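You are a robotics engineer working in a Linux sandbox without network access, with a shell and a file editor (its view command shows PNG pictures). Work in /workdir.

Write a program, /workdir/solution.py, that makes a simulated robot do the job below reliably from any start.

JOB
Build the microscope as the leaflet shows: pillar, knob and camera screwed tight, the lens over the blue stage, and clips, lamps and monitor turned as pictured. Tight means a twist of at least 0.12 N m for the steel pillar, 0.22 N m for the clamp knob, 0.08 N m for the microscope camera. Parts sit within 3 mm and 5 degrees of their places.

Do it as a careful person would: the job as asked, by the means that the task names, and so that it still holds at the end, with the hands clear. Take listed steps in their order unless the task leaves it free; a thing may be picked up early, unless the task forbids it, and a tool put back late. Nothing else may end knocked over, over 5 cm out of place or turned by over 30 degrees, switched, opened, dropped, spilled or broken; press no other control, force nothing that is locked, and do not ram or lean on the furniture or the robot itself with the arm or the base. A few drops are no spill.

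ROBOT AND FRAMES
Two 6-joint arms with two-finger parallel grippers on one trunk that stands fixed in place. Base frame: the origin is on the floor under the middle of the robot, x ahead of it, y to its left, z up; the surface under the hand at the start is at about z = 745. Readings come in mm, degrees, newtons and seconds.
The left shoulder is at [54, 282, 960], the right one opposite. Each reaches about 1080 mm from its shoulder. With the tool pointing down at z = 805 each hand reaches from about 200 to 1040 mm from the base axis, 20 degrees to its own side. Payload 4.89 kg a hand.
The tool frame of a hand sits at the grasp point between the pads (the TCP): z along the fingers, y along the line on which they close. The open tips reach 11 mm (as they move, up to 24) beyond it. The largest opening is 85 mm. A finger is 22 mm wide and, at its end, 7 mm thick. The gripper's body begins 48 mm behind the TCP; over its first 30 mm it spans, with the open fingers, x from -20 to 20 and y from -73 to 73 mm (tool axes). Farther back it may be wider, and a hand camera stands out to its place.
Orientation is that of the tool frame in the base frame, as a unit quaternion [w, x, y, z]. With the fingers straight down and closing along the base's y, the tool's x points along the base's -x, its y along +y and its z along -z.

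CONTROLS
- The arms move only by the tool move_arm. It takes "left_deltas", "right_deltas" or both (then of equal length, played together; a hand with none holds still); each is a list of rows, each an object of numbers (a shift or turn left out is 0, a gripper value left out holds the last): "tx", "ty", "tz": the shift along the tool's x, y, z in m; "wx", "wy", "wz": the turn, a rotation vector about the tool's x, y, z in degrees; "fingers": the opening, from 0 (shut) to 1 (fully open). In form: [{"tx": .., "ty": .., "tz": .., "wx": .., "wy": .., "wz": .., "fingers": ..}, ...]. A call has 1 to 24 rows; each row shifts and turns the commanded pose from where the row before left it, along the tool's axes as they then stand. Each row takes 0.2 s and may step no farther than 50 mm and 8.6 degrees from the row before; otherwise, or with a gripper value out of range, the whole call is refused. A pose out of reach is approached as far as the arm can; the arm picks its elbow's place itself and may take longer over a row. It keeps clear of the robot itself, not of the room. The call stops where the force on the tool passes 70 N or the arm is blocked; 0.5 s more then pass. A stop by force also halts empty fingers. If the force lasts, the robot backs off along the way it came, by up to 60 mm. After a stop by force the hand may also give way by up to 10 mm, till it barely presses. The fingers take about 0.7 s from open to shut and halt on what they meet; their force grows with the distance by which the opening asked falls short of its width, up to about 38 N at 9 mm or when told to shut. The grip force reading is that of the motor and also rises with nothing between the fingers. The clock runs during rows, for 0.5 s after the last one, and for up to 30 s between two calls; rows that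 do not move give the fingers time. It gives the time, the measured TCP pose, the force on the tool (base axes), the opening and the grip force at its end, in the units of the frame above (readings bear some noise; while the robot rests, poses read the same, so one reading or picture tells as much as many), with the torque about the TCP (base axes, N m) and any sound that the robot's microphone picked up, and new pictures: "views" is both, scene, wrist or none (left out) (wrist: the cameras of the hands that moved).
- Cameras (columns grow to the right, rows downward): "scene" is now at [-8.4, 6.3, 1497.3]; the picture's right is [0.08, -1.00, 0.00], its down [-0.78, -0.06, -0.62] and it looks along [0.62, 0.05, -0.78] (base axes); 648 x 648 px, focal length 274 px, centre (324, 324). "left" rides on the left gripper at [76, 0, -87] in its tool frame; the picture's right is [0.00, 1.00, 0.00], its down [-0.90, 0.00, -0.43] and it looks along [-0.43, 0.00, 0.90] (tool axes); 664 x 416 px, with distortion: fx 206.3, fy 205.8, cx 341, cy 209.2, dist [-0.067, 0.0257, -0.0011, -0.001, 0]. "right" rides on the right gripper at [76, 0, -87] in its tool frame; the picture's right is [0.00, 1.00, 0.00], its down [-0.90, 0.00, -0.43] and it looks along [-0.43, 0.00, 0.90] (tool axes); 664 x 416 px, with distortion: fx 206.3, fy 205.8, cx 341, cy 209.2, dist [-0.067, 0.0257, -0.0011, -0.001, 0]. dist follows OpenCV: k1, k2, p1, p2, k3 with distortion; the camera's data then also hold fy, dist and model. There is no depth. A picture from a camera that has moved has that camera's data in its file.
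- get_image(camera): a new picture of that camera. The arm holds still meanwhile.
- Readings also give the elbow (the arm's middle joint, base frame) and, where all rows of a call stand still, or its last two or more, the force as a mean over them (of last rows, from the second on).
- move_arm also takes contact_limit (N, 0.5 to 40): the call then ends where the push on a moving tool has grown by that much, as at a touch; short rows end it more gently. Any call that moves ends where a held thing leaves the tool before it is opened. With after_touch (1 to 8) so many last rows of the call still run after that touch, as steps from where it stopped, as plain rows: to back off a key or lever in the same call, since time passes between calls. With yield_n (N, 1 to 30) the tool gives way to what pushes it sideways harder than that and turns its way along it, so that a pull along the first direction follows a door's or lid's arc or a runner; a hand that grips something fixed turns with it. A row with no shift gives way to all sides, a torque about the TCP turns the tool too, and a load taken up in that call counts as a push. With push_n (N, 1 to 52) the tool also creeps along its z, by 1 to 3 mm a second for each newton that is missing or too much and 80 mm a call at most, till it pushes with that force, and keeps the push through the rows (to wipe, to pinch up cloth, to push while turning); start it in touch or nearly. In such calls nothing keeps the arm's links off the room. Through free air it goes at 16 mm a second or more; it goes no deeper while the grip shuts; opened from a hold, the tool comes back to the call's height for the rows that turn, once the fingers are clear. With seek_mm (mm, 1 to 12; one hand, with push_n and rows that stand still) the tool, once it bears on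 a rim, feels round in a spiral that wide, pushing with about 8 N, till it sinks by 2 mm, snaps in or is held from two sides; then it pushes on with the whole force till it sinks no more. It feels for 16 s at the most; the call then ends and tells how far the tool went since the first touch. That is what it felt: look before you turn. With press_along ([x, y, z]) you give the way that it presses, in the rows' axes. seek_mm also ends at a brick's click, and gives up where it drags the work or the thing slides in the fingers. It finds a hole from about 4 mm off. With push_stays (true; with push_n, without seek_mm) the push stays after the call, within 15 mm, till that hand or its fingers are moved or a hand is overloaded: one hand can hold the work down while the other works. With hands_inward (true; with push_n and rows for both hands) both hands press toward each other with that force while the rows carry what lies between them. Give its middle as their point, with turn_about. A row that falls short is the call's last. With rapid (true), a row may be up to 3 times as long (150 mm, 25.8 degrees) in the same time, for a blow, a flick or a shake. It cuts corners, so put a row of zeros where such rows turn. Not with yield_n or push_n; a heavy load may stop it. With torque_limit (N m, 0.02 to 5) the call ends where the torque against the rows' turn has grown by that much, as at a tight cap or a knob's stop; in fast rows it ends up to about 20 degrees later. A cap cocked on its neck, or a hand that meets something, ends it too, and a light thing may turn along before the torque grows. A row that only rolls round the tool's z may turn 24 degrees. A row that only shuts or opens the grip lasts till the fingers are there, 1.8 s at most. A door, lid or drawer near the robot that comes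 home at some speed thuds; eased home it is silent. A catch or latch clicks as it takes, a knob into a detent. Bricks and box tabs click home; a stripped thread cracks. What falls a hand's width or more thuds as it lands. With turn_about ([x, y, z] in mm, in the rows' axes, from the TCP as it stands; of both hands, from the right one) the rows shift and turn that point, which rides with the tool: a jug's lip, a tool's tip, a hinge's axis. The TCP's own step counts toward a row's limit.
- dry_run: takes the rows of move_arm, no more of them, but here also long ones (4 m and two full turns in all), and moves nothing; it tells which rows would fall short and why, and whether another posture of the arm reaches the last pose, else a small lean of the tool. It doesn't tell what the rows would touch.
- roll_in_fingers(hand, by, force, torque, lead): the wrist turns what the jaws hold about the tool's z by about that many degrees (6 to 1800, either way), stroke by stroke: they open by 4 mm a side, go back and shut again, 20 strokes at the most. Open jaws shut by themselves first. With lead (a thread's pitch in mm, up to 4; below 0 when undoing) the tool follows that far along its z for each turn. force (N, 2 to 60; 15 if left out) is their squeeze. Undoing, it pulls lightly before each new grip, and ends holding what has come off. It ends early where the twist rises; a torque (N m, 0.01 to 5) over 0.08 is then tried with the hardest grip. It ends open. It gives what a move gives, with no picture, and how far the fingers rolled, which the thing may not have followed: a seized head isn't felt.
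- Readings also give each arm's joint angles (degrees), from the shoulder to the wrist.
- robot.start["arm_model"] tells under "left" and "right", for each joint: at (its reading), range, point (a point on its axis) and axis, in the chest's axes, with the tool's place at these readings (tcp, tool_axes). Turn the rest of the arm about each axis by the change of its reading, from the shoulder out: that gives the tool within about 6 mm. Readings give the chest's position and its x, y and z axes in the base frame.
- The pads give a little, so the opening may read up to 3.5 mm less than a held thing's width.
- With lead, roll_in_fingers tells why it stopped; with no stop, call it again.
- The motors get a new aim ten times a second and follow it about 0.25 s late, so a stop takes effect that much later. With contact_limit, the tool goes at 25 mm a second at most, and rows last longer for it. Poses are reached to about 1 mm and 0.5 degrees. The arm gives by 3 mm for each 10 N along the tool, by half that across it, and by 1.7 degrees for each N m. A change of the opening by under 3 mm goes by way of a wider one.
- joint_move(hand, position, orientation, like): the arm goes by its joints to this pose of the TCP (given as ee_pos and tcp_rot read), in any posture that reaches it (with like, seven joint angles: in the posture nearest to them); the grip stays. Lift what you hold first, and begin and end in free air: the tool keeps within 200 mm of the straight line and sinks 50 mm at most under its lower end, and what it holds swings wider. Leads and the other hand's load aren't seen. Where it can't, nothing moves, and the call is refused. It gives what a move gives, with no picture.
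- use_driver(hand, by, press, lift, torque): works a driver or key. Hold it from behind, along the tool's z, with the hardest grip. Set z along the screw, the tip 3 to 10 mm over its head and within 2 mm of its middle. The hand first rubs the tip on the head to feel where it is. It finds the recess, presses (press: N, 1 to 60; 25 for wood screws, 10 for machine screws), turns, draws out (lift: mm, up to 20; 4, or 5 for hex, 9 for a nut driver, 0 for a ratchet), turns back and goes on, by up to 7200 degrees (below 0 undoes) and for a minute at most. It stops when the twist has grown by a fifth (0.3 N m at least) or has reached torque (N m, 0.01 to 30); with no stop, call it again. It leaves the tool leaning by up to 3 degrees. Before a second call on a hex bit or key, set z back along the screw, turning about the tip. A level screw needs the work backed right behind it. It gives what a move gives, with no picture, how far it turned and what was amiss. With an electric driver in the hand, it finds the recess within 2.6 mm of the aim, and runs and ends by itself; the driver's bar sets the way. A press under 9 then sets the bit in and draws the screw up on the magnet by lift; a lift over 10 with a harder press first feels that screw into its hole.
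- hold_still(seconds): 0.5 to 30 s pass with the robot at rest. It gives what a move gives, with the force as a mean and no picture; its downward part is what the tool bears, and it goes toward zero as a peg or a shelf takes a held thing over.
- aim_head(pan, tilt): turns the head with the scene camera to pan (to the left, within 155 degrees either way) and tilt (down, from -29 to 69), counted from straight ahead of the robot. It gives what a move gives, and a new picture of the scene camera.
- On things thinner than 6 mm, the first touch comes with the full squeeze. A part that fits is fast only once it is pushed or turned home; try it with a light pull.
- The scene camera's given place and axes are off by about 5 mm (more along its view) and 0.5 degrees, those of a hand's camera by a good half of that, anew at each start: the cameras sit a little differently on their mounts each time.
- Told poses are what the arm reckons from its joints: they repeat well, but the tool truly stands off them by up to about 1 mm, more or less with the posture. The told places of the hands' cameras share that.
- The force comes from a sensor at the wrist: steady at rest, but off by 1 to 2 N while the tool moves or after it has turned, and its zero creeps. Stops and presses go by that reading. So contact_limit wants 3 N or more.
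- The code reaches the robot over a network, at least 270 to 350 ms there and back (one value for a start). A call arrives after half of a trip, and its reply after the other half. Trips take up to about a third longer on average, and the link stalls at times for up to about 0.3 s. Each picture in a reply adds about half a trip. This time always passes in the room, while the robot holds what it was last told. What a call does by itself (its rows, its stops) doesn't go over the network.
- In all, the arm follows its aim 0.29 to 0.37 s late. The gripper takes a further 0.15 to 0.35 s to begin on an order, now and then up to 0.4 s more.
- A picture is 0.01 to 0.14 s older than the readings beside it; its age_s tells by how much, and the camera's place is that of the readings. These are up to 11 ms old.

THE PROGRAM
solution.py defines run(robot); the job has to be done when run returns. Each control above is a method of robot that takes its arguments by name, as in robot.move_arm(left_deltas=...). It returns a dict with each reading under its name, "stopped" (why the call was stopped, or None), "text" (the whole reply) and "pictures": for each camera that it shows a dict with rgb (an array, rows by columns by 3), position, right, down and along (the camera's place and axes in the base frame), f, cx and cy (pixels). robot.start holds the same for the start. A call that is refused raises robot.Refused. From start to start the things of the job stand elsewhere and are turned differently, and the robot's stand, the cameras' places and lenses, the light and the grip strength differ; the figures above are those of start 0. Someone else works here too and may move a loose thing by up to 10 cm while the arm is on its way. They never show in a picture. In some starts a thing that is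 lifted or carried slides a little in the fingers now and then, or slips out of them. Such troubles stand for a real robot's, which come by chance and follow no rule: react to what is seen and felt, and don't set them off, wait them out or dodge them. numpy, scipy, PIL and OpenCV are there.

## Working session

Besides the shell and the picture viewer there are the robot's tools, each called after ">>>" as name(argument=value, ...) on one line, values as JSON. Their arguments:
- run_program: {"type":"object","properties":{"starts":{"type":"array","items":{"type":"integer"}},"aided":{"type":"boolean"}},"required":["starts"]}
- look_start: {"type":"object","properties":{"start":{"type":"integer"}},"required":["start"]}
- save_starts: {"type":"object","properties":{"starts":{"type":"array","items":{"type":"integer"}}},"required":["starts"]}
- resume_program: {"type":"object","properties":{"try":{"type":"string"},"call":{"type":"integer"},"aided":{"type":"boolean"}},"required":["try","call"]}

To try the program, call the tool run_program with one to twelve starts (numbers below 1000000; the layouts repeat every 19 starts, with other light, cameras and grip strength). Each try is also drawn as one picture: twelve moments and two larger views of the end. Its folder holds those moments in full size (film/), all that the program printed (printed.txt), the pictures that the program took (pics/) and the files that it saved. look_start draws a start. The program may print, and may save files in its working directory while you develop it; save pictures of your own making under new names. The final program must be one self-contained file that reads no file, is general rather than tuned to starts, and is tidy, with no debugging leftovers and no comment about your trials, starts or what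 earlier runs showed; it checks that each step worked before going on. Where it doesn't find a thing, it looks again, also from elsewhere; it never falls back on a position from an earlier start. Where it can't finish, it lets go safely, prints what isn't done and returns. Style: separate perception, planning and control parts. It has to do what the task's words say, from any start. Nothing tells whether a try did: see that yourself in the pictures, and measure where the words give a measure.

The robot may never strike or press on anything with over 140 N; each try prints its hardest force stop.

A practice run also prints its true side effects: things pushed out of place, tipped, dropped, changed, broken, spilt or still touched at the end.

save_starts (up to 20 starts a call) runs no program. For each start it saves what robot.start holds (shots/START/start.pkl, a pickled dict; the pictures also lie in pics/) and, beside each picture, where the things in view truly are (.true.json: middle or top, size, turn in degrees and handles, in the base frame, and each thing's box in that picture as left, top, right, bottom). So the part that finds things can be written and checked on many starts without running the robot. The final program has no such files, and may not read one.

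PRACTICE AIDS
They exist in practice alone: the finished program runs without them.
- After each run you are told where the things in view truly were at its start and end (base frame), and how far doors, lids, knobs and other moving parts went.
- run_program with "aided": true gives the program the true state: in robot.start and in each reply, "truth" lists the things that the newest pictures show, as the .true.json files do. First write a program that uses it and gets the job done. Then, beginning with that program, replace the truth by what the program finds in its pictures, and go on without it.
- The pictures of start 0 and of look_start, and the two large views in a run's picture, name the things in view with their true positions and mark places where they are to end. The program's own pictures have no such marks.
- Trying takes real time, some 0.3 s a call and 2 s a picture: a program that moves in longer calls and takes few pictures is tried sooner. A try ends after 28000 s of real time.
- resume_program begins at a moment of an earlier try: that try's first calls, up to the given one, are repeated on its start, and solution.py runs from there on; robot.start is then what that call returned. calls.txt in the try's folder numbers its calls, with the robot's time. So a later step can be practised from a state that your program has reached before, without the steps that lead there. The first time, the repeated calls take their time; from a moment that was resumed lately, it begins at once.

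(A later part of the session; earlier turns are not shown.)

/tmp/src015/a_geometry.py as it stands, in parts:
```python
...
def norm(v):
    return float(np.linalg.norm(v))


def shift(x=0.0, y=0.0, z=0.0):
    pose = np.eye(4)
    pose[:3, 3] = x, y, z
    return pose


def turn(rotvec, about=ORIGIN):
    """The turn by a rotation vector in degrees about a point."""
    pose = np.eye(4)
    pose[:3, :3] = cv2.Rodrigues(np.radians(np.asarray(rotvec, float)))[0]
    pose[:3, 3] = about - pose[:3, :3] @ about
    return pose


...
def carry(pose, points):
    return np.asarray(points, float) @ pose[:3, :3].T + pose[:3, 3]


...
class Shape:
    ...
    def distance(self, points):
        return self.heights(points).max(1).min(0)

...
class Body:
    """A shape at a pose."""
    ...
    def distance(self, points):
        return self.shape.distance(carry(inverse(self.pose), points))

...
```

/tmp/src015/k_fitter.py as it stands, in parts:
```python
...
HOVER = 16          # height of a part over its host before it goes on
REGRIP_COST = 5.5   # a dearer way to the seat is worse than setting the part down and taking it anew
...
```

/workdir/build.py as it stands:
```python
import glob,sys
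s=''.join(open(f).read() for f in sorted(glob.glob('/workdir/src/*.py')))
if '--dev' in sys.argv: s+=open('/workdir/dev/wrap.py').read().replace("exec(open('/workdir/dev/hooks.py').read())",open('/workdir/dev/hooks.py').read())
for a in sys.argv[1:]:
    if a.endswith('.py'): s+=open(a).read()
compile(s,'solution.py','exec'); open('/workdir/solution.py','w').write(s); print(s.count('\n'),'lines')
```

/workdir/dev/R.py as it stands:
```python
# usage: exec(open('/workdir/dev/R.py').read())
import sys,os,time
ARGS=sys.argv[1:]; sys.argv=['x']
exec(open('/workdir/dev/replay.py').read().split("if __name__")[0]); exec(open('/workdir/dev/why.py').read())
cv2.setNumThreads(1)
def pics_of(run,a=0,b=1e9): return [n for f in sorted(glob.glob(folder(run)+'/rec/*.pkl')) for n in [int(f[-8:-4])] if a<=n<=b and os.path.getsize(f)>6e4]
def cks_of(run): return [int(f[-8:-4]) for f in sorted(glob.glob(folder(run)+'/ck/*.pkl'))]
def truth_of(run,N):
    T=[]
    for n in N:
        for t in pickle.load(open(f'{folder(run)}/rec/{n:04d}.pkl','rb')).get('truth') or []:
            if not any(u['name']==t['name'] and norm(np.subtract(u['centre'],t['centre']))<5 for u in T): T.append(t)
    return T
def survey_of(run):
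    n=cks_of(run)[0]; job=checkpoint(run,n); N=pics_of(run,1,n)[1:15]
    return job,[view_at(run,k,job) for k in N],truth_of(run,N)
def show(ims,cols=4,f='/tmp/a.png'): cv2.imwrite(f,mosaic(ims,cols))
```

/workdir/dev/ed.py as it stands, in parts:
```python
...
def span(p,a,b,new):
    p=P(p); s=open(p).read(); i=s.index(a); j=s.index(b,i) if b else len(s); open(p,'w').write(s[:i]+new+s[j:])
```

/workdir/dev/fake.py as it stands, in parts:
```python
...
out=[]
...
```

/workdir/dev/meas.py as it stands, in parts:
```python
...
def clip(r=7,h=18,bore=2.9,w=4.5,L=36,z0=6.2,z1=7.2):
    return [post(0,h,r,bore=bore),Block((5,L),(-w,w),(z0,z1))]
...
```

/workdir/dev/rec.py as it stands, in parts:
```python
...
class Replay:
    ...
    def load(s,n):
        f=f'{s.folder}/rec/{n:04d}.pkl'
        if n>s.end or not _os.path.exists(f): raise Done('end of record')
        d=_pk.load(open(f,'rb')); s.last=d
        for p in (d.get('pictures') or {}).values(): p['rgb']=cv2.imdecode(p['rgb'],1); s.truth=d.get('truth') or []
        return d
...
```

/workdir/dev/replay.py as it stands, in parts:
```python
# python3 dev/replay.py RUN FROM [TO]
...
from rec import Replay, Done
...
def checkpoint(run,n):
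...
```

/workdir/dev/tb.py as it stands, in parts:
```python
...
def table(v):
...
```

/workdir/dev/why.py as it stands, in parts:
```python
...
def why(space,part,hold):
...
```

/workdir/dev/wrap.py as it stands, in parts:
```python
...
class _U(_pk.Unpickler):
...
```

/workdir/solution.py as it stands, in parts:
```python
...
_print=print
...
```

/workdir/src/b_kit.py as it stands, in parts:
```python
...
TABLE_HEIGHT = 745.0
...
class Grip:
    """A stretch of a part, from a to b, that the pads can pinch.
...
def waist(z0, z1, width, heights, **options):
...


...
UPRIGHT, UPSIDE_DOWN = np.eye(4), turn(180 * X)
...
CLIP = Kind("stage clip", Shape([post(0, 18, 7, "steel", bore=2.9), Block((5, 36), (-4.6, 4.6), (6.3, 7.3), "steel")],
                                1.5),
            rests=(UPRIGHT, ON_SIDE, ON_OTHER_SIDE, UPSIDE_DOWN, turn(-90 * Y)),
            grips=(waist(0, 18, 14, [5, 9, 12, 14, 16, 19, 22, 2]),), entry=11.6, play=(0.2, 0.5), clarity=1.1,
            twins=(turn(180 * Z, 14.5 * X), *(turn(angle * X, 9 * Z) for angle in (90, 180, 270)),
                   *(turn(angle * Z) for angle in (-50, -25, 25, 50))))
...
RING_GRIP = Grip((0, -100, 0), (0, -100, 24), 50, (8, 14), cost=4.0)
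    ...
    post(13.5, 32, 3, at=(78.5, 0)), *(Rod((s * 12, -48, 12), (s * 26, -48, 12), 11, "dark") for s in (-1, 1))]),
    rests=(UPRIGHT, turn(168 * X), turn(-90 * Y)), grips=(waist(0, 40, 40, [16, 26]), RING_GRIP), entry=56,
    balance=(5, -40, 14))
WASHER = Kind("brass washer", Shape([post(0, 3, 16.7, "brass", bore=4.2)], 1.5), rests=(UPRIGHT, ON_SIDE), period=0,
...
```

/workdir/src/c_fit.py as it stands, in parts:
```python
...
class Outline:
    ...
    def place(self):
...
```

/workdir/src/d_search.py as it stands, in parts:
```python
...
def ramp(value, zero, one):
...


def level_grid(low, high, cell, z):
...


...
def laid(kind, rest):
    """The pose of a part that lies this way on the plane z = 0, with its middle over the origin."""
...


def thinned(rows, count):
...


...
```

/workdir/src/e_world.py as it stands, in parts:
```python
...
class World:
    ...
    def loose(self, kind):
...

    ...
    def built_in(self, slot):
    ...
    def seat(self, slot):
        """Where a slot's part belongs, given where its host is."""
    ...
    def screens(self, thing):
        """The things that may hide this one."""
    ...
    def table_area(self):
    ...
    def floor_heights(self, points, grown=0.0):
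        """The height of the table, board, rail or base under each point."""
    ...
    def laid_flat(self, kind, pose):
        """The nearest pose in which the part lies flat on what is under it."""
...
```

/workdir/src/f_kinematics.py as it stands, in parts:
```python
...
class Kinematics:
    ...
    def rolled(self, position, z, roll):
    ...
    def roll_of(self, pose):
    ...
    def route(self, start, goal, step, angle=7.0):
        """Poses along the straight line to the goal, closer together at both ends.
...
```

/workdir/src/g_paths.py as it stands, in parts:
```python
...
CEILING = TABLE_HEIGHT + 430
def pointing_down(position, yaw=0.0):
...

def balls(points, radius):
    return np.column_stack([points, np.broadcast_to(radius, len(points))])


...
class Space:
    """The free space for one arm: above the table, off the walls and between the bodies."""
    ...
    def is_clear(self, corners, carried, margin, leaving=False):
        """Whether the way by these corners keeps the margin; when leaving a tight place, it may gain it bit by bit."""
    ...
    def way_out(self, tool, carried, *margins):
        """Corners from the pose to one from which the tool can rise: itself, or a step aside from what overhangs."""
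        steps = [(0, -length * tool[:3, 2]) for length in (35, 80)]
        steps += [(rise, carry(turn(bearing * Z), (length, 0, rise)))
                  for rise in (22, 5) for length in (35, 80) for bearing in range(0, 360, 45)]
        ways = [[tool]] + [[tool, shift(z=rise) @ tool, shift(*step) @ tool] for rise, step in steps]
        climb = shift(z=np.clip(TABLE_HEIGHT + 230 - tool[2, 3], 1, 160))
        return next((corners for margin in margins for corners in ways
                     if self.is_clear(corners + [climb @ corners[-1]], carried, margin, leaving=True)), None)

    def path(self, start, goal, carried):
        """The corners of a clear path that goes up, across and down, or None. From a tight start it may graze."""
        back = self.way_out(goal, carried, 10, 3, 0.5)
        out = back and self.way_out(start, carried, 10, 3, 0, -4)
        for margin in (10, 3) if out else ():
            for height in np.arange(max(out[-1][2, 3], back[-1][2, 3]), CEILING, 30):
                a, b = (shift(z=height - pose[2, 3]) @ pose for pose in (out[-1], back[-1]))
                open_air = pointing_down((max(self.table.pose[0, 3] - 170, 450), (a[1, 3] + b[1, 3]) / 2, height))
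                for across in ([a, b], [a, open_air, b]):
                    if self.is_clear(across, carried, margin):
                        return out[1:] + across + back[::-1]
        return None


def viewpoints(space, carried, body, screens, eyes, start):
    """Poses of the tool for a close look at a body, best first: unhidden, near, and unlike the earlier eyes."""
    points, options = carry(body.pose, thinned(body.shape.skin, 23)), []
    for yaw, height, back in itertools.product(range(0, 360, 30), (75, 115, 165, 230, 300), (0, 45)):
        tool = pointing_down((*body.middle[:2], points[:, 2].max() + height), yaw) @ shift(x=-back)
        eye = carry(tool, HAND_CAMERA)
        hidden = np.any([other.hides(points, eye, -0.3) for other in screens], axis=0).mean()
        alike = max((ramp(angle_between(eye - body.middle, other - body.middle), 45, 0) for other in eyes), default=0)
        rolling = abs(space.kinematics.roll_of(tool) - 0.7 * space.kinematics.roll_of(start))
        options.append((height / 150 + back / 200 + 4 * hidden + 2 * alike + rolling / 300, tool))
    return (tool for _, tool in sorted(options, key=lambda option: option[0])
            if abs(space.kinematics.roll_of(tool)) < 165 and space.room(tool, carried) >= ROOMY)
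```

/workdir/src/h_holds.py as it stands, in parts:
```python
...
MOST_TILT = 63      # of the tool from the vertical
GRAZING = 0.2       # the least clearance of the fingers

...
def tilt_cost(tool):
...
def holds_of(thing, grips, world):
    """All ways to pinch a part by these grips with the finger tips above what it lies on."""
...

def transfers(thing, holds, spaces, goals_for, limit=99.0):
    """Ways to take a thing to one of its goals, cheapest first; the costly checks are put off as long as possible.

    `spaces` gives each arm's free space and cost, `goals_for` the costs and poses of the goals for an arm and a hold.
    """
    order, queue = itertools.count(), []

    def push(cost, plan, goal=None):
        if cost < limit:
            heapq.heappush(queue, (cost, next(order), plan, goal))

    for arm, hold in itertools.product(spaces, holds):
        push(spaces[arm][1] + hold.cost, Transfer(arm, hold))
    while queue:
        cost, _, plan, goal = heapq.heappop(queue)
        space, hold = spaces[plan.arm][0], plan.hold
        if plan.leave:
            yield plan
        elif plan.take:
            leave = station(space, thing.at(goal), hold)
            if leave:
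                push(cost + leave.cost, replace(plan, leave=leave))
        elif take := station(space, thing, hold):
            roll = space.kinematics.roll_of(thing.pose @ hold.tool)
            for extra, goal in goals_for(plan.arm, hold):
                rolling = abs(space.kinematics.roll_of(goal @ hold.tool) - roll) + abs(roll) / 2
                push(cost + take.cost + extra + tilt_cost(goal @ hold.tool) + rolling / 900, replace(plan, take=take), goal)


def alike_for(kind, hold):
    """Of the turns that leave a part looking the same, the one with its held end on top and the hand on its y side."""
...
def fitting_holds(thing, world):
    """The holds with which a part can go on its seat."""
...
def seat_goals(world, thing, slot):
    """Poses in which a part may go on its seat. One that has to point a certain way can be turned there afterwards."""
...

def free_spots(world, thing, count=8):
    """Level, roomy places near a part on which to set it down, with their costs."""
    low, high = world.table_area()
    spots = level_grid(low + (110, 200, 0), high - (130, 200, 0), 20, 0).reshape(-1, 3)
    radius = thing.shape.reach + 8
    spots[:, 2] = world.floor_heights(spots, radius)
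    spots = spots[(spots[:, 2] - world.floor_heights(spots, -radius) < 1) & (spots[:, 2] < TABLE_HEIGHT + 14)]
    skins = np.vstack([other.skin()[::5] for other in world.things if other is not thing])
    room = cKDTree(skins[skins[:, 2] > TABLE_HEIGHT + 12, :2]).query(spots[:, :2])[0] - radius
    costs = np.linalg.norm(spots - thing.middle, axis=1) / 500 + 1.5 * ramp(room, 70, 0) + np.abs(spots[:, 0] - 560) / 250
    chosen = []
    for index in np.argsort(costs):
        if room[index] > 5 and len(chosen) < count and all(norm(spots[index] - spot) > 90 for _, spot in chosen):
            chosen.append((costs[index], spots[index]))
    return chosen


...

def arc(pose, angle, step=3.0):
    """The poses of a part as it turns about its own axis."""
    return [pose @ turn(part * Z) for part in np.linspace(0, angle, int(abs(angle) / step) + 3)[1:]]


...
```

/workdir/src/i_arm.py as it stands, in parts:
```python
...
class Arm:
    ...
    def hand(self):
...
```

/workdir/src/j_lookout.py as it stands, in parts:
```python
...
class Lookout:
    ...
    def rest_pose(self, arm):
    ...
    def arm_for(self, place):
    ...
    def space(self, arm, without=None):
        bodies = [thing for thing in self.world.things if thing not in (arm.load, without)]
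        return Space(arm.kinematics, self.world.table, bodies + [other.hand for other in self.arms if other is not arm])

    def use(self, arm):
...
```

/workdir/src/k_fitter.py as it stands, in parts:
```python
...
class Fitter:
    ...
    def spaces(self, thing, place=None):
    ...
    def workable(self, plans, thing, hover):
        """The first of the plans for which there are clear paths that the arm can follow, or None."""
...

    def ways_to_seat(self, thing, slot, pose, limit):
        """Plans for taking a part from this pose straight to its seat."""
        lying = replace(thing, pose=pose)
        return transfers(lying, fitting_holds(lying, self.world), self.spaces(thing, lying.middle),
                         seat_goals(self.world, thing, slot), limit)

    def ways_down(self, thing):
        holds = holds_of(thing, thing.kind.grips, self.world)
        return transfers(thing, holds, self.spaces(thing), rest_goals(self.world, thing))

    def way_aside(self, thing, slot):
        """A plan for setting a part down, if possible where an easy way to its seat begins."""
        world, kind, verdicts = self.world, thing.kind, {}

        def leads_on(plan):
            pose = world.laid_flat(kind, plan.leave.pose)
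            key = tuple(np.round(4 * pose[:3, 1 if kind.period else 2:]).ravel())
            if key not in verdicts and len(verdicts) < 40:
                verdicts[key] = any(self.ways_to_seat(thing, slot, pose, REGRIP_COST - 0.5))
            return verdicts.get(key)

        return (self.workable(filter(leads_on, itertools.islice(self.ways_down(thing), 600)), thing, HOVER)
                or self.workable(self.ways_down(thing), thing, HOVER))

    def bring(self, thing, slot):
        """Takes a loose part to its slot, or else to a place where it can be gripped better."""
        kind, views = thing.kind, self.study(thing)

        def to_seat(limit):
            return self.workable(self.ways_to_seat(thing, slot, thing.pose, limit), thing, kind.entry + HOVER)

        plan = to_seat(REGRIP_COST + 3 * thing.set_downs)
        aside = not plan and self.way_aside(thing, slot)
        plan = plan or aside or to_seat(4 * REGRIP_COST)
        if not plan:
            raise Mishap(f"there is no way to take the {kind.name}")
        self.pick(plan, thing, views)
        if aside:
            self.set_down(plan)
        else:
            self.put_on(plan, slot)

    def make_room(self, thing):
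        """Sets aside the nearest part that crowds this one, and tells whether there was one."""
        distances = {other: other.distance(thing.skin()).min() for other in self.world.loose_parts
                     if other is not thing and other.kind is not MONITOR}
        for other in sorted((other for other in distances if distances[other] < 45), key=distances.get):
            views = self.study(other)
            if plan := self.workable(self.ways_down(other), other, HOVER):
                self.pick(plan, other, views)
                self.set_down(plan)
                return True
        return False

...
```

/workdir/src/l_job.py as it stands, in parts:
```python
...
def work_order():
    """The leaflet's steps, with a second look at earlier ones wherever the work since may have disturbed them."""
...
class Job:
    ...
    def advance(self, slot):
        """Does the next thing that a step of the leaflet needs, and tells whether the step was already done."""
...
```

```bash
cd /workdir && export OMP_NUM_THREADS=1 && python3 - <<'E'
import sys; sys.path.insert(0,'/workdir/dev'); from ed import *
sub('j','''        bodies = [thing for thing in self.world.things if thing not in (arm.load, without)]
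        return Space(arm.kinematics, self.world.table, bodies + [other.hand for other in self.arms if other is not arm])
''','''        """The free space for an arm while the other one rests."""
        bodies = [thing for thing in self.world.things if thing not in (arm.load, without)]
        bodies += [Body(other.hand.shape, self.rest_pose(other)) for other in self.arms if other is not arm]
        return Space(arm.kinematics, self.world.table, bodies)
''')
span('h','def free_spots','def arc(','''def free_spots(world, thing, count=10):
    """Level, roomy places near a part on which to set it down, with their costs."""
    low, high = world.table_area()
    spots = level_grid(low + (110, 200, 0), high - (130, 200, 0), 20, 0).reshape(-1, 3)
    spots[:, 2] = world.floor_heights(spots, SPOT_RADIUS)
    spots = spots[(spots[:, 2] - world.floor_heights(spots, -SPOT_RADIUS) < 1) & (spots[:, 2] < TABLE_HEIGHT + 14)]
    skins = np.vstack([other.skin()[::5] for other in world.things if other is not thing])
    room = cKDTree(skins[skins[:, 2] > TABLE_HEIGHT + 12, :2]).query(spots[:, :2])[0] - SPOT_RADIUS
    costs = np.linalg.norm(spots - thing.middle, axis=1) / 500 + 1.5 * ramp(room, 80, 0) + np.abs(spots[:, 0] - 560) / 250
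    chosen = []
    for index in np.argsort(costs):
        if room[index] > 5 and len(chosen) < count and all(norm(spots[index] - spot) > 90 for _, spot in chosen):
            chosen.append((costs[index], spots[index]))
    return chosen


def useful_rests(thing):
    """Ways to leave a part for a better hold, with their costs: upright if it can be, else on its side, else as it is.

    A flat part may be let go on a slant, from which it settles upright.
    """
    kind, size = thing.kind, thing.shape.high - thing.shape.low
    rests = [(0.0, UPRIGHT)] * kind.stands + [(2.5 + 6 * kind.stands, thing.pose)] * (not thing.set_downs)
    if size[2] < 0.4 * size[0]:
        return rests + [(slant / 20, turn(slant * X) @ turn(yaw * Z))
                        for slant in (30, 55) for yaw in np.arange(0, kind.period or 1, 45)]
    return rests + [(3.5 * kind.stands, rest) for rest in kind.rests if abs(rest[2, 2]) < 0.5]


def rest_goals(world, thing):
    """Poses in which to set a part down, clear of all else."""
    kind, spots, rests = thing.kind, free_spots(world, thing), useful_rests(thing)
    others = [Body(t.shape.fittings, t.pose) if t in world.boards else t for t in world.things if t is not thing]

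    def is_free(pose):
        skin = carry(pose, thinned(kind.shape.skin, 80))
        return np.ptp(world.floor_heights(skin, 5)) < 1 and all(other.distance(skin).min() > 10 for other in others)

    @lru_cache(maxsize=None)
    def group(index):
        cost, rest = rests[index]
        poses = [turn(yaw * Z) @ laid(kind, rest) for yaw in range(0, 360, 30)]
        return [(cost + extra + (pose[0, 2] + 1) / 2, shift(*spot) @ pose)
                for extra, spot in spots for pose in poses if is_free(shift(*spot) @ pose)]

    def goals_for(arm, hold):
        alike = alike_for(kind, hold)
        return [(cost, pose @ alike) for index, (_, rest) in enumerate(rests)
                if np.isfinite(tilt_cost(rest @ alike @ hold.tool)) for cost, pose in group(index)]

    return goals_for


''')
sub('h','GRAZING = 0.2 ','SPOT_RADIUS = 35    # of the level patch on which a part is set down\nGRAZING = 0.2 ')
sub('b',"rests=(UPRIGHT, turn(168 * X), turn(-90 * Y)), grips=(waist(0, 40, 40, [16, 26]), RING_GRIP), entry=56,\n    balance=(5, -40, 14))","""rests=(UPRIGHT, turn(168 * X), turn(-90 * Y)), entry=56, balance=(5, -40, 14),
    grips=(waist(0, 40, 40, [16, 26]), RING_GRIP, Grip((0, -75, 12), (0, -20, 12), 24, (35,), across=Z, cost=1.0)))""")
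E
cat > /tmp/k10.py <<'E'
exec(open('/workdir/dev/R.py').read()); exec(open('/workdir/dev/fake.py').read())
job,th,slot=_U(open(f'/tmp/bad_monitor1_1.pkl','rb')).load(); W=job.world; arm=job.lookout.active; sp=job.lookout.space(arm)
g=job.lookout.rest_pose(arm); out=sp.way_out(arm.aimed,arm.carried,10,3); _print([o[:3,3] for o in out], job.lookout.arm_for(th.middle).side)
for h in (1050,1110,1170):
    a,b=(shift(z=h-q[2,3])@q for q in (out[-1],g)); _print(np.array([sp.room(q,arm.carried) for q in arm.kinematics.route(a,b,16,12)]).round())
_print(len(list(viewpoints(sp,arm.carried,th,W.screens(th),[],arm.aimed))))
job=checkpoint('15_45',70); W=job.world; th=W.loose(CLIP)[0]
for r in CLIP.rests[1:3]:
  for yaw in (0,90,180,270):
    th.pose=W.laid_flat(CLIP,shift(560,250,745)@turn(yaw*Z)@laid(CLIP,r)); H=[h for h in holds_of(th,CLIP.grips,W) if h.lean<70]; sp=job.fitter.spaces(th)
    _print(th.pose[:3,2],dict(Counter((round(h.lean),why(sp[job.lookout.arms[0]][0],th,h)) for h in H)))
E
python3 /tmp/k10.py | cut -c1-300
```

```text
[array([663.2, -77.2, 972.7])] right
[-inf  12.  12.  12.  12.  12.  12.  12.  12.  12.  12.  12.  12.  12.  12.  12.  12.  12.  12.  12.  12.  12.  12.  12.  12.  12.  12.]
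[-inf -inf -inf  12.  12.  12.  12.  12.  12.  12.  12.  12.  12.  12.  12.  12.  12.  12.  12.  12.  12.  12.  12.  12.  12.  12.  12.]
[-inf -inf -inf -inf -inf  12.  12.  12.  12.  12.  12.  12.  12.  12.  12.  12.  12.  12.  12.  12.  12.  12.  12.  12.  12.  12.  12.]
110
[ 0. -1.  0.] {(30, 'hand table'): 9, (45, 'open'): 11, (45, 'hand base'): 9, (60, 'open'): 26, (60, 'hand peg board'): 2, (45, 'self'): 16, (60, 'self'): 10, (60, 'ok'): 2, (30, 'open'): 6, (30, 'hand base'): 1, (45, 'ok'): 2, (30, 'hand peg board'): 1, (30, 'ok'): 1}
[ 1. -0.  0.] {(30, 'roll'): 9, (45, 'roll'): 7, (60, 'roll'): 10, (30, 'self'): 4, (45, 'self'): 18, (60, 'self'): 18, (60, 'open'): 4, (45, 'links leaflet'): 7, (30, 'links leaflet'): 9, (60, 'hand peg board'): 6}
[0. 1. 0.] {(30, 'links small monitor'): 14, (45, 'links small monitor'): 10, (60, 'hand small monitor'): 12, (45, 'self'): 4}
[-1.  0.  0.] {(30, 'links table'): 5, (45, 'open'): 5, (60, 'open'): 6, (60, 'roll'): 6, (45, 'roll'): 5, (30, 'roll'): 5}
[0. 1. 0.] {(30, 'hand table'): 5, (45, 'hand small monitor'): 10, (60, 'open'): 11, (60, 'hand small monitor'): 1, (30, 'links small monitor'): 2, (30, 'hand small monitor'): 5}
[-1.  0.  0.] {(30, 'links table'): 8, (45, 'open'): 4, (60, 'open'): 4, (60, 'self'): 26, (45, 'self'): 22, (45, 'roll'): 5, (30, 'roll'): 8, (30, 'self'): 4, (60, 'roll'): 4, (45, 'hand peg board'): 1}
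[-0. -1.  0.] {(30, 'hand table'): 10, (45, 'open'): 14, (45, 'hand base'): 8, (60, 'open'): 32, (60, 'hand peg board'): 2, (45, 'self'): 22, (60, 'self'): 12, (45, 'ok'): 4, (30, 'self'): 2, (30, 'hand peg board'): 3, (30, 'ok'): 1, (30, 'open'): 5, (30, 'hand base'): 1}
[ 1. -0.  0.] {(30, 'roll'): 5, (45, 'roll'): 5, (60, 'roll'): 6, (60, 'hand small monitor'): 6, (45, 'links leaflet'): 5, (30, 'links leaflet'): 5}
```

```bash
cd /workdir && export OMP_NUM_THREADS=1 && python3 - <<'E'
import sys; sys.path.insert(0,'/workdir/dev'); from ed import *
sub('h','''def rest_goals(world, thing):
    """Poses in which to set a part down, clear of all else."""
    kind, spots, rests = thing.kind, free_spots(world, thing), useful_rests(thing)''','''def rest_goals(world, thing, rests=None):
    """Poses in which to set a part down, clear of all else."""
    kind, spots, rests = thing.kind, free_spots(world, thing), rests or useful_rests(thing)''')
span('k','    def ways_to_seat','    def bring','''    def ways_to_seat(self, thing, slot, pose, limit):
        """Plans for taking a part from this pose straight to its seat."""
        lying = replace(thing, pose=pose)
        return transfers(lying, fitting_holds(lying, self.world), self.spaces(thing, lying.middle),
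                         seat_goals(self.world, thing, slot), limit)

    def ways_down(self, thing, pose, goals_for):
        """Plans for taking a part from this pose to a free place."""
        lying = replace(thing, pose=pose)
        return transfers(lying, holds_of(lying, thing.kind.grips, self.world), self.spaces(thing, lying.middle), goals_for)

    def way_aside(self, thing, slot):
        """A plan for setting a part down, if possible so that it can next be stood upright or taken to its seat."""
        world, kind, verdicts = self.world, thing.kind, {}
        anyhow, upright = rest_goals(world, thing), rest_goals(world, thing, [(0.0, UPRIGHT)])

        def leads_on(plan):
            pose = world.laid_flat(kind, plan.leave.pose)
            key = tuple(np.round(4 * pose[:3, 1 if kind.period else 2:]).ravel())
            if key not in verdicts and len(verdicts) < 40:
                verdicts[key] = (any(self.ways_to_seat(thing, slot, pose, REGRIP_COST - 0.5))
                                 or kind.stands and abs(pose[2, 2]) < 0.5 and any(self.ways_down(thing, pose, upright)))
            return verdicts.get(key)

        first, second = itertools.tee(self.ways_down(thing, thing.pose, anyhow))
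        return self.workable(filter(leads_on, itertools.islice(first, 600)), thing, HOVER) or self.workable(second, thing, HOVER)

''')
sub('k',"self.workable(self.ways_down(other), other, HOVER)","self.workable(self.ways_down(other, other.pose, rest_goals(self.world, other)), other, HOVER)")
span('g','        climb = shift(z=np.clip(','def viewpoints','''        return next((corners for margin in margins for corners in ways
                     if self.is_clear(corners + [risen(corners[-1])], carried, margin, leaving=True)), None)

    def crossings(self, start, goal):
        """Ways from above one pose to above another, lowest first: straight, by open air, or with the tool righted."""
        for height in np.arange(min(max(start[2, 3], goal[2, 3]), CEILING - 1), CEILING, 30):
            a, b = (shift(z=height - pose[2, 3]) @ pose for pose in (start, goal))
            yield [a, b]
            yield [a, pointing_down((max(self.table.pose[0, 3] - 170, 450), (a[1, 3] + b[1, 3]) / 2, height)), b]
            righted = [self.kinematics.rolled(pose[:3, 3], -Z, self.kinematics.roll_of(pose)) for pose in (a, b)]
            yield [risen(start), *righted, risen(goal)]

    def path(self, start, goal, carried):
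        """The corners of a clear path that goes up, across and down, or None. From a tight start it may graze."""
        back = self.way_out(goal, carried, 10, 3, 0.5)
        out = back and self.way_out(start, carried, 10, 3, 0, -4)
        return out and next((out[1:] + across + back[::-1] for margin in (10, 3)
                             for across in self.crossings(out[-1], back[-1])
                             if self.is_clear(across, carried, margin)), None)


''')
sub('g','''def balls(points''','''def risen(pose):
    """The pose, raised above the things on the table."""
    return shift(z=np.clip(TABLE_HEIGHT + 230 - pose[2, 3], 1, 160)) @ pose


def balls(points''')
E
(timeout 570 python3 dev/t_rests.py 15_45 1 clip pillar arm washer monitor > /tmp/o1 2>&1 & timeout 570 python3 dev/t_rests.py 15_45 2 clip pillar arm washer monitor > /tmp/o2 2>&1; wait); grep -v " 0 \[" /tmp/o1 /tmp/o2 -h | cut -c1-200
```

```text
ok  stage clip 1 [352. 196. 752.] - l30/3.6 DOWN0 l0/0.2 5s
ok  stage clip 2 [461. 219. 752.] - l90/2.6 DOWN90 - r30/3.2 DOWN0 l0/0.2 21s
ok  stage clip 3 [ 416. -129.  764.] - r150/2.1 DOWN90 - r60/2.5 DOWN0 r0/0.2 29s
ok  stage clip 4 [443.  19. 786.] - l30/2.9 DOWN0 l0/0.2 11s
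ok  steel pillar 1 [357.  47. 755.] - r105/0.8 DOWN90 l45/1.2 l0/0.0 3s
BAD focus arm 1 [ 474. -263.  774.] - - r120/2.4 DOWN168 - - - - there is no way to take the focus arm 21s
ok  focus arm 2 [ 496. -221.  811.] - r90/1.7 DOWN30 r0/0.1 3s
ok  brass washer 1 [ 575. -118.  772.] - r120/0.7 DOWN150 r0/0.8 3s
ok  small monitor 1 [ 699. -273.  753.] - - r90/3.8 DOWN90 r45/5.0 11s
ok  small monitor 2 [ 529. -217.  763.] - - r90/3.8 DOWN90 r60/4.0 T-59 r0/0.0 11s
ok  stage clip 1 [ 410. -265.  762.] - r90/3.8 DOWN90 - r30/3.2 DOWN0 r0/0.2 7s
BAD stage clip 2 [579.  69. 771.] - - - - there is no way to take the stage clip 2s
ok  stage clip 3 [498. 140. 754.] - - l165/3.3 DOWN180 - l135/2.9 DOWN90 - l90/0.5 DOWN90 - l45/2.8 DOWN0 l0/0.2 59s
ok  stage clip 4 [570. 337. 776.] - l120/2.8 DOWN90 - l45/2.8 DOWN0 l0/0.2 10s
ok  steel pillar 1 [507. 291. 765.] l45/1.2 l0/0.0 2s
BAD focus arm 1 [698. 334. 764.] - - l120/2.7 DOWN168 - - - - there is no way to take the focus arm 24s
ok  focus arm 2 [ 425. -259.  811.] - r90/1.7 DOWN30 r0/0.1 3s
BAD brass washer 1 [358. 110. 762.] - - - - there is no way to take the brass washer 1s
ok  small monitor 1 [ 450. -264.  763.] - - r90/3.8 DOWN90 r45/5.0 11s
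ok  small monitor 2 [ 434. -193.  763.] - - r90/3.8 DOWN90 r60/4.0 T-29 r0/0.0 11s
```

```bash
cd /workdir && export OMP_NUM_THREADS=1 && python3 - <<'E'
import sys; sys.path.insert(0,'/workdir/dev'); from ed import *
sub('h','for slant in (30, 55)','for slant in (30, 62)')
sub('b','''            grips=(waist(0, 18, 14, [5, 9, 12, 14, 16, 19, 22, 2]),), entry=11.6, play=(0.2, 0.5), clarity=1.1,
''','''            grips=(waist(0, 18, 14, [5, 9, 12, 14, 16, 19, 22, 2]), Grip((-7, 0, 9), (7, 0, 9), 18, (7,), across=Z)),
            entry=11.6, play=(0.2, 0.5), clarity=1.1,
''')
E
(timeout 570 python3 dev/t_rests.py 15_45 2 clip arm > /tmp/o1 2>&1 & timeout 570 python3 dev/t_rests.py 15_45 3 > /tmp/o2 2>&1; wait); grep -v " 0 \[" /tmp/o1 -h | cut -c1-200;  grep -v "^ok" /tmp/o2 | cut -c1-200; wc -l /tmp/o2
```

```text
BAD stage clip 1 [ 410. -265.  762.] - r90/0.5 DOWN90 - r90/0.5 DOWN90 - r90/0.5 DOWN90 - r90/0.5 DOWN90 - r90/0.5 DOWN90 - r90/0.5 DOWN90 - r90/0.5 DOWN90 14s
BAD stage clip 2 [579.  69. 771.] - l90/0.6 DOWN90 - l90/0.5 DOWN90 - l90/0.5 DOWN90 - l90/0.5 DOWN90 - l90/0.5 DOWN90 - l90/0.5 DOWN90 - l90/0.5 DOWN90 35s
ok  stage clip 3 [498. 140. 754.] - - l165/3.3 DOWN180 - l135/2.9 DOWN90 - l90/0.5 DOWN90 - l45/2.8 DOWN0 l0/0.2 51s
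ok  stage clip 4 [570. 337. 776.] - l90/1.2 DOWN90 - l45/2.8 DOWN0 l0/0.2 12s
ok  focus arm 1 [698. 334. 764.] - l120/2.7 DOWN62 l0/0.1 6s
ok  focus arm 2 [ 425. -259.  811.] - r90/1.7 DOWN30 r0/0.1 4s
BAD stage clip 1 [ 552. -240.  762.] - r90/0.5 DOWN90 - r90/0.5 DOWN90 - r90/0.5 DOWN90 - r90/0.5 DOWN90 - r90/0.5 DOWN90 - r90/0.5 DOWN90 - r90/0.5 DOWN90 14s
BAD brass washer 0 [589.  69. 765.] - - - - there is no way to take the brass washer 1s
29 /tmp/o2
```

```bash
cd /workdir && export OMP_NUM_THREADS=1 && python3 - <<'E'
import sys; sys.path.insert(0,'/workdir/dev'); from ed import *
span('k','''        first, second = itertools.tee(''','    def bring','''        righting = self.ways_down(thing, thing.pose, upright, REGRIP_COST + 3 * thing.set_downs)
        first, second = itertools.tee(self.ways_down(thing, thing.pose, anyhow))
        choices = [righting] * (kind.stands and bool(thing.pose[2, 2] < 0.9))
        choices += [filter(leads_on, itertools.islice(first, 600)), second]
        return next(filter(None, (self.workable(plans, thing, HOVER) for plans in choices)), None)

''')
sub('k','''    def ways_down(self, thing, pose, goals_for):''','''    def ways_down(self, thing, pose, goals_for, limit=np.inf):''')
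sub('k','''        return transfers(lying, holds_of(lying, thing.kind.grips, self.world), self.spaces(thing, lying.middle), goals_for)''','''        holds = holds_of(lying, thing.kind.grips, self.world)
        return transfers(lying, holds, self.spaces(thing, lying.middle), goals_for, limit)''')
sub('h','limit=99.0','limit=np.inf')
E
(timeout 570 python3 dev/t_rests.py 15_45 2 clip  > /tmp/o1 2>&1 & timeout 570 python3 dev/t_rests.py 15_45 3 clip > /tmp/o2 2>&1; wait); grep -v " 0 \[" /tmp/o1 /tmp/o2 -h | cut -c1-200; python3 build.py --dev; cat > dev/t_plan2.py <<'E'
exec(open('/workdir/dev/R.py').read()); exec(open('/workdir/dev/fake.py').read())
for run in ARGS:
    job=checkpoint(run,cks_of(run)[1]); out.clear(); t0=time.time()
    try:
        for slot in work_order():
            if not job.world.built_in(slot): out.append('|'+slot.kind.name.split()[-1][:3])
            assert any(job.advance(slot) for _ in range(8))
    except (Mishap,AssertionError) as e: out.append('BAD '+str(e))
    _print(run,' '.join(out),'%.0fs'%(time.time()-t0),flush=True)
E
(python3 dev/t_plan2.py 15_38 15_39 & python3 dev/t_plan2.py 15_43 15_44; wait)
```

```text
BAD stage clip 1 [ 410. -265.  762.] - - r90/0.5 DOWN90 - - r90/0.5 DOWN90 - - r90/0.5 DOWN90 - - r90/0.5 DOWN90 - - r90/0.5 DOWN90 - - r90/0.5 DOWN90 - - r90/0.5 DOWN90 26s
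ok  stage clip 2 [579.  69. 771.] - - l90/0.6 DOWN90 - l30/4.4 DOWN0 l0/0.2 16s
ok  stage clip 3 [498. 140. 754.] - - - l165/3.3 DOWN180 - - l135/2.9 DOWN90 - l45/2.9 DOWN0 l0/0.2 47s
ok  stage clip 4 [570. 337. 776.] - - l90/1.2 DOWN90 - l45/2.8 DOWN0 l0/0.2 8s
BAD stage clip 1 [ 552. -240.  762.] - - r90/0.5 DOWN90 - - r90/0.5 DOWN90 - - r90/0.5 DOWN90 - - r90/0.5 DOWN90 - - r90/0.5 DOWN90 - - r90/0.5 DOWN90 - - r90/0.5 DOWN90 28s
ok  stage clip 2 [ 515. -196.  762.] - - r90/2.6 DOWN90 - r30/3.2 DOWN0 r0/0.2 6s
ok  stage clip 3 [383. -43. 754.] - - - r165/0.4 DOWN180 - - l135/2.7 DOWN90 - l45/2.9 DOWN0 l0/0.2 56s
ok  stage clip 4 [498.  86. 786.] - l30/3.2 DOWN0 l0/0.2 2s
2592 lines
15_43 |cli l0/0.2 |cli l15/0.2 |lam - l90/1.4 DOWN90 l60/1.0 T45 l0/0.4 |lam l60/2.1 |pil r0/0.0 r0/0.0 |sle l15/0.2 |arm r0/0.1 |was l0/0.0 |kno r0/0.0 r0/0.0 |len r0/0.5 |cam r0/0.0 l0/0.0 |mon l0/0.0 26s
15_38 |cli l0/0.2 |cli l0/0.2 |lam - l90/0.5 DOWN90 l60/0.9 |lam l58/2.8 |pil r0/0.0 r0/0.0 |sle r15/0.2 |arm r0/0.1 |was l0/0.0 |kno r0/0.0 r0/0.0 |len r0/0.5 |cam - - r90/0.5 DOWN90 - r45/1.0 DOWN0 r0/0.0 r0/0.0 |mon l0/0.0 27s
15_44 |cli l0/0.2 |cli l0/0.2 |lam - l150/1.1 DOWN98 l60/0.9 |lam l60/1.3 |pil r0/0.0 r0/0.0 |sle r15/0.2 |arm r0/0.1 |was l0/0.0 |kno r0/0.0 r0/0.0 |len r0/0.5 |cam r0/0.0 r0/0.0 |mon l0/0.0 27s
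15_39 |cli l0/0.2 |cli l0/0.2 |lam - l105/0.5 DOWN90 l45/1.4 |lam - l90/1.4 DOWN90 l45/1.7 T15 l0/0.4 |pil r0/0.0 r0/0.0 |sle r15/0.2 |arm r0/0.1 |was l0/0.0 |kno l0/0.0 l0/0.0 |len - r60/0.8 DOWN0 r0/0.5 |cam r0/0.0 r0/0.0 |mon l0/0.0 27s
```

```bash
cd /workdir && ls && wc -l src/*.py && ls runs | tail -30
```

```text
build.py
data
dev
pics
runs
shots
solution.py
src
start0
tab.py
   297 src/a_geometry.py
   208 src/b_kit.py
   215 src/c_fit.py
   177 src/d_search.py
   375 src/e_world.py
    73 src/f_kinematics.py
   106 src/g_paths.py
   227 src/h_holds.py
   159 src/i_arm.py
   169 src/j_lookout.py
   332 src/k_fitter.py
   154 src/l_job.py
  2492 total
011_start21
011_start22
011_start23
011_start24
011_start25
011_start26
011_start27
011_start28
012_start19
012_start29
012_start30
012_start31
012_start32
012_start33
012_start34
012_start35
012_start36
012_start37
013_start0
014_start46
014_start50
014_start52
015_start38
015_start39
015_start40
015_start41
015_start42
015_start43
015_start44
015_start45
```

```bash
cd /workdir && cat src/h_*.py
```

```text
# ======================================================================================
# Planning: how to hold a part and where to take it
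# ======================================================================================

MOST_TILT = 63      # of the tool from the vertical
SPOT_RADIUS = 35    # of the level patch on which a part is set down
GRAZING = 0.2       # the least clearance of the fingers


@dataclass(eq=False)
class Hold:
    tool: np.ndarray    # the tool's pose in the part's frame
    grip: Grip
    cost: float

    @property
    def width(self):
        return self.grip.width

    @property
    def lean(self):
        return angle_between(self.tool[:3, 2], -Z)


@dataclass(eq=False)
class Station:
    """A pose of the part at which the hand takes or leaves it, and how far the fingers open there."""
    pose: np.ndarray
    opening: int
    cost: float


@dataclass(eq=False)
class Transfer:
    arm: object
    hold: Hold
    take: Station = None
    leave: Station = None


def tilt_cost(tool):
    tilt = angle_between(tool[:3, 2], -Z)
    return 0.6 * (tilt / 45) ** 2 if tilt <= MOST_TILT else np.inf


def approaches(grip, pose):
    """The closing and pointing directions of the tool that suit a grip of a part at this pose."""
    axis = pose[:3, :3] @ grip.axis
    level = unit(np.cross(axis, Z)) if abs(axis[2]) < 0.995 else pose[:3, 1]
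    first, step = (level, 15) if grip.across is None else (pose[:3, :3] @ grip.across, 180)
    for closing in (carry(turn(angle * axis), first) for angle in range(0, 360, step)):
        for pointing in (carry(turn(angle * closing), -axis) for angle in range(0, 360, 15)):
            if abs(closing[2]) < 0.55 and -pointing[2] > np.cos(np.radians(MOST_TILT)):
                yield closing, pointing


def holds_of(thing, grips, world):
    """All ways to pinch a part by these grips with the finger tips above what it lies on."""
    holds, back = [], inverse(thing.pose)
    for grip in grips:
        a, axis, tip = carry(thing.pose, grip.a), thing.pose[:3, :3] @ grip.axis, tip_reach(grip.width)
        line = a + np.outer(fractions(grip.length, 0.5) * grip.length, axis)
        tips = np.array([(x, side * (grip.width / 2 + y), tip) for x in np.linspace(-1, 1, 5) * PAD_HALF_WIDTH
                         for side in (-1, 1) for y in (0, PAD_THICKNESS + 4)])
        for closing, pointing in approaches(grip, thing.pose):
            sideways = norm(np.cross(pointing, axis))
            first = frame(np.cross(closing, pointing), pointing, a + pointing * (9 * sideways - tip))
            for rank, spot in enumerate(grip.spots):
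                ends = carry(first, tips) + spot * axis
                sunk = max(0.0, (world.floor_heights(ends, 0.5) + 1.0 - ends[:, 2]).max())
                rise = unit(Z - axis * axis[2]) if abs(axis[2]) < 0.5 else -pointing
                tool = shift(*(spot * axis + rise * sunk / rise[2])) @ first
                x, _, z = carry(inverse(tool), line).T
                between_pads = (np.abs(x) < PAD_HALF_WIDTH - sideways) & (z < tip - sideways) & (z > tip - PAD_LENGTH)
                contact = grip.length * between_pads.mean()
                if contact > min(0.3 * grip.length, 3.5):
                    cost = (grip.cost + 0.12 * rank + 0.5 * sideways + 2.5 * abs(closing[2]) + tilt_cost(tool)
                            + 2.5 * ramp(contact, min(grip.length, 14), 0))
                    if thing.kind.balance:
                        lever = carry(thing.pose, thing.kind.balance) - line[between_pads].mean(0)
                        cost += 0.5 * (np.cross(lever, Z) @ closing / 30) ** 2
                    holds.append(Hold(back @ tool, grip, cost))
    return holds


def standoff(hold, shape):
    """How far the tool backs off from a hold to be clear of the part."""
    return float(np.clip(tip_reach(hold.width) - carry(inverse(hold.tool), shape.skin)[:, 2].min() + 14, 40, 110))


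def station(space, part, hold):
    """How the hand can come to, or go from, this hold on the part; None if there is no room."""
    tool, shut = part.pose @ hold.tool, hand_balls(hold.width)
    if (abs(space.kinematics.roll_of(tool)) > 160 or space.room(tool, shut) < GRAZING
            or part.distance(carry(tool, shut[:, :3])).min() < -1.2):
        return None
    options = []
    for spare, cost in ((12, 0.0), (7, 0.5)):
        hand = hand_balls(hold.width + spare)
        for back in (0, 5, 12, 25, standoff(hold, part.shape)):
            pose = tool @ shift(z=-back)
            room = space.room(pose, hand)
            if room < GRAZING or part.distance(carry(pose, hand[:, :3])).min() < 2:
                break
            cost += 0.5 * ramp(room, min(1 + 0.5 * back, 8), 0)
        else:
            options.append(Station(part.pose, hold.width + spare, cost))
            if cost < 0.5:
                break
    return min(options, key=lambda option: option.cost, default=None)


def transfers(thing, holds, spaces, goals_for, limit=np.inf):
    """Ways to take a thing to one of its goals, cheapest first; the costly checks are put off as long as possible.

    `spaces` gives each arm's free space and cost, `goals_for` the costs and poses of the goals for an arm and a hold.
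    """
    order, queue = itertools.count(), []

    def push(cost, plan, goal=None):
        if cost < limit:
            heapq.heappush(queue, (cost, next(order), plan, goal))

    for arm, hold in itertools.product(spaces, holds):
        push(spaces[arm][1] + hold.cost, Transfer(arm, hold))
    while queue:
        cost, _, plan, goal = heapq.heappop(queue)
        space, hold = spaces[plan.arm][0], plan.hold
        if plan.leave:
            yield plan
        elif plan.take:
            leave = station(space, thing.at(goal), hold)
            if leave:
                push(cost + leave.cost, replace(plan, leave=leave))
        elif take := station(space, thing, hold):
            roll = space.kinematics.roll_of(thing.pose @ hold.tool)
            for extra, goal in goals_for(plan.arm, hold):
                rolling = abs(space.kinematics.roll_of(goal @ hold.tool) - roll) + abs(roll) / 2
                push(cost + take.cost + extra + tilt_cost(goal @ hold.tool) + rolling / 900, replace(plan, take=take), goal)


def alike_for(kind, hold):
    """Of the turns that leave a part looking the same, the one with its held end on top and the hand on its y side."""
    flip = turn(180 * X, kind.shape.middle * Z) if kind.reversible and hold.lean > 90 else UPRIGHT
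    return kind.spin_near(-90 - heading((flip @ hold.tool)[:3, 2])) @ flip


def fitting_holds(thing, world):
    """The holds with which a part can go on its seat."""
    kind = thing.kind
    return [hold for hold in holds_of(thing, kind.grips, world)
            if min(hold.lean, 180 - hold.lean if kind.reversible else 180) <= kind.lean]


def seat_goals(world, thing, slot):
    """Poses in which a part may go on its seat. One that has to point a certain way can be turned there afterwards."""
    kind, seat = thing.kind, shift(z=slot.kind.proud) @ world.seat(slot)
    others = [other for other in world.things if other is not thing and other.kind not in (BASE, PILLAR, slot.host)]
    goals = [(1.2 + abs(yaw) / 120 if yaw and slot.slack else 0.0, seat @ turn(yaw * Z)) for yaw in range(-180, 180, 15)]
    goals = [(cost, pose) for cost, pose in goals
             if all(other.distance(carry(pose, kind.shape.skin[::3])).min() > -1.5 for other in others) or not cost]
    return lambda arm, hold: [(cost, pose @ alike) for alike in [alike_for(kind, hold)] for cost, pose in goals]


def free_spots(world, thing, count=10):
    """Level, roomy places near a part on which to set it down, with their costs."""
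    low, high = world.table_area()
    spots = level_grid(low + (110, 200, 0), high - (130, 200, 0), 20, 0).reshape(-1, 3)
    spots[:, 2] = world.floor_heights(spots, SPOT_RADIUS)
    spots = spots[(spots[:, 2] - world.floor_heights(spots, -SPOT_RADIUS) < 1) & (spots[:, 2] < TABLE_HEIGHT + 14)]
    skins = np.vstack([other.skin()[::5] for other in world.things if other is not thing])
    room = cKDTree(skins[skins[:, 2] > TABLE_HEIGHT + 12, :2]).query(spots[:, :2])[0] - SPOT_RADIUS
    costs = np.linalg.norm(spots - thing.middle, axis=1) / 500 + 1.5 * ramp(room, 80, 0) + np.abs(spots[:, 0] - 560) / 250
    chosen = []
    for index in np.argsort(costs):
        if room[index] > 5 and len(chosen) < count and all(norm(spots[index] - spot) > 90 for _, spot in chosen):
            chosen.append((costs[index], spots[index]))
    return chosen


def useful_rests(thing):
    """Ways to leave a part for a better hold, with their costs: upright if it can be, else on its side, else as it is.

    A flat part may be let go on a slant, from which it settles upright.
    """
    kind, size = thing.kind, thing.shape.high - thing.shape.low
    rests = [(0.0, UPRIGHT)] * kind.stands + [(2.5 + 6 * kind.stands, thing.pose)] * (not thing.set_downs)
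    if size[2] < 0.4 * size[0]:
        return rests + [(slant / 20, turn(slant * X) @ turn(yaw * Z))
                        for slant in (30, 62) for yaw in np.arange(0, kind.period or 1, 45)]
    return rests + [(3.5 * kind.stands, rest) for rest in kind.rests if abs(rest[2, 2]) < 0.5]


def rest_goals(world, thing, rests=None):
    """Poses in which to set a part down, clear of all else."""
    kind, spots, rests = thing.kind, free_spots(world, thing), rests or useful_rests(thing)
    others = [Body(t.shape.fittings, t.pose) if t in world.boards else t for t in world.things if t is not thing]

    def is_free(pose):
        skin = carry(pose, thinned(kind.shape.skin, 80))
        return np.ptp(world.floor_heights(skin, 5)) < 1 and all(other.distance(skin).min() > 10 for other in others)

    @lru_cache(maxsize=None)
    def group(index):
        cost, rest = rests[index]
        poses = [turn(yaw * Z) @ laid(kind, rest) for yaw in range(0, 360, 30)]
        return [(cost + extra + (pose[0, 2] + 1) / 2, shift(*spot) @ pose)
                for extra, spot in spots for pose in poses if is_free(shift(*spot) @ pose)]

    def goals_for(arm, hold):
        alike = alike_for(kind, hold)
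        return [(cost, pose @ alike) for index, (_, rest) in enumerate(rests)
                if np.isfinite(tilt_cost(rest @ alike @ hold.tool)) for cost, pose in group(index)]

    return goals_for


def arc(pose, angle, step=3.0):
    """The poses of a part as it turns about its own axis."""
    return [pose @ turn(part * Z) for part in np.linspace(0, angle, int(abs(angle) / step) + 3)[1:]]


def can_sweep(space, tools, carried):
    rolls = [space.kinematics.roll_of(tool) for tool in tools]
    return np.abs(np.diff(rolls)).max() < 30 and all(space.room(tool, carried) > GRAZING for tool in tools)
```

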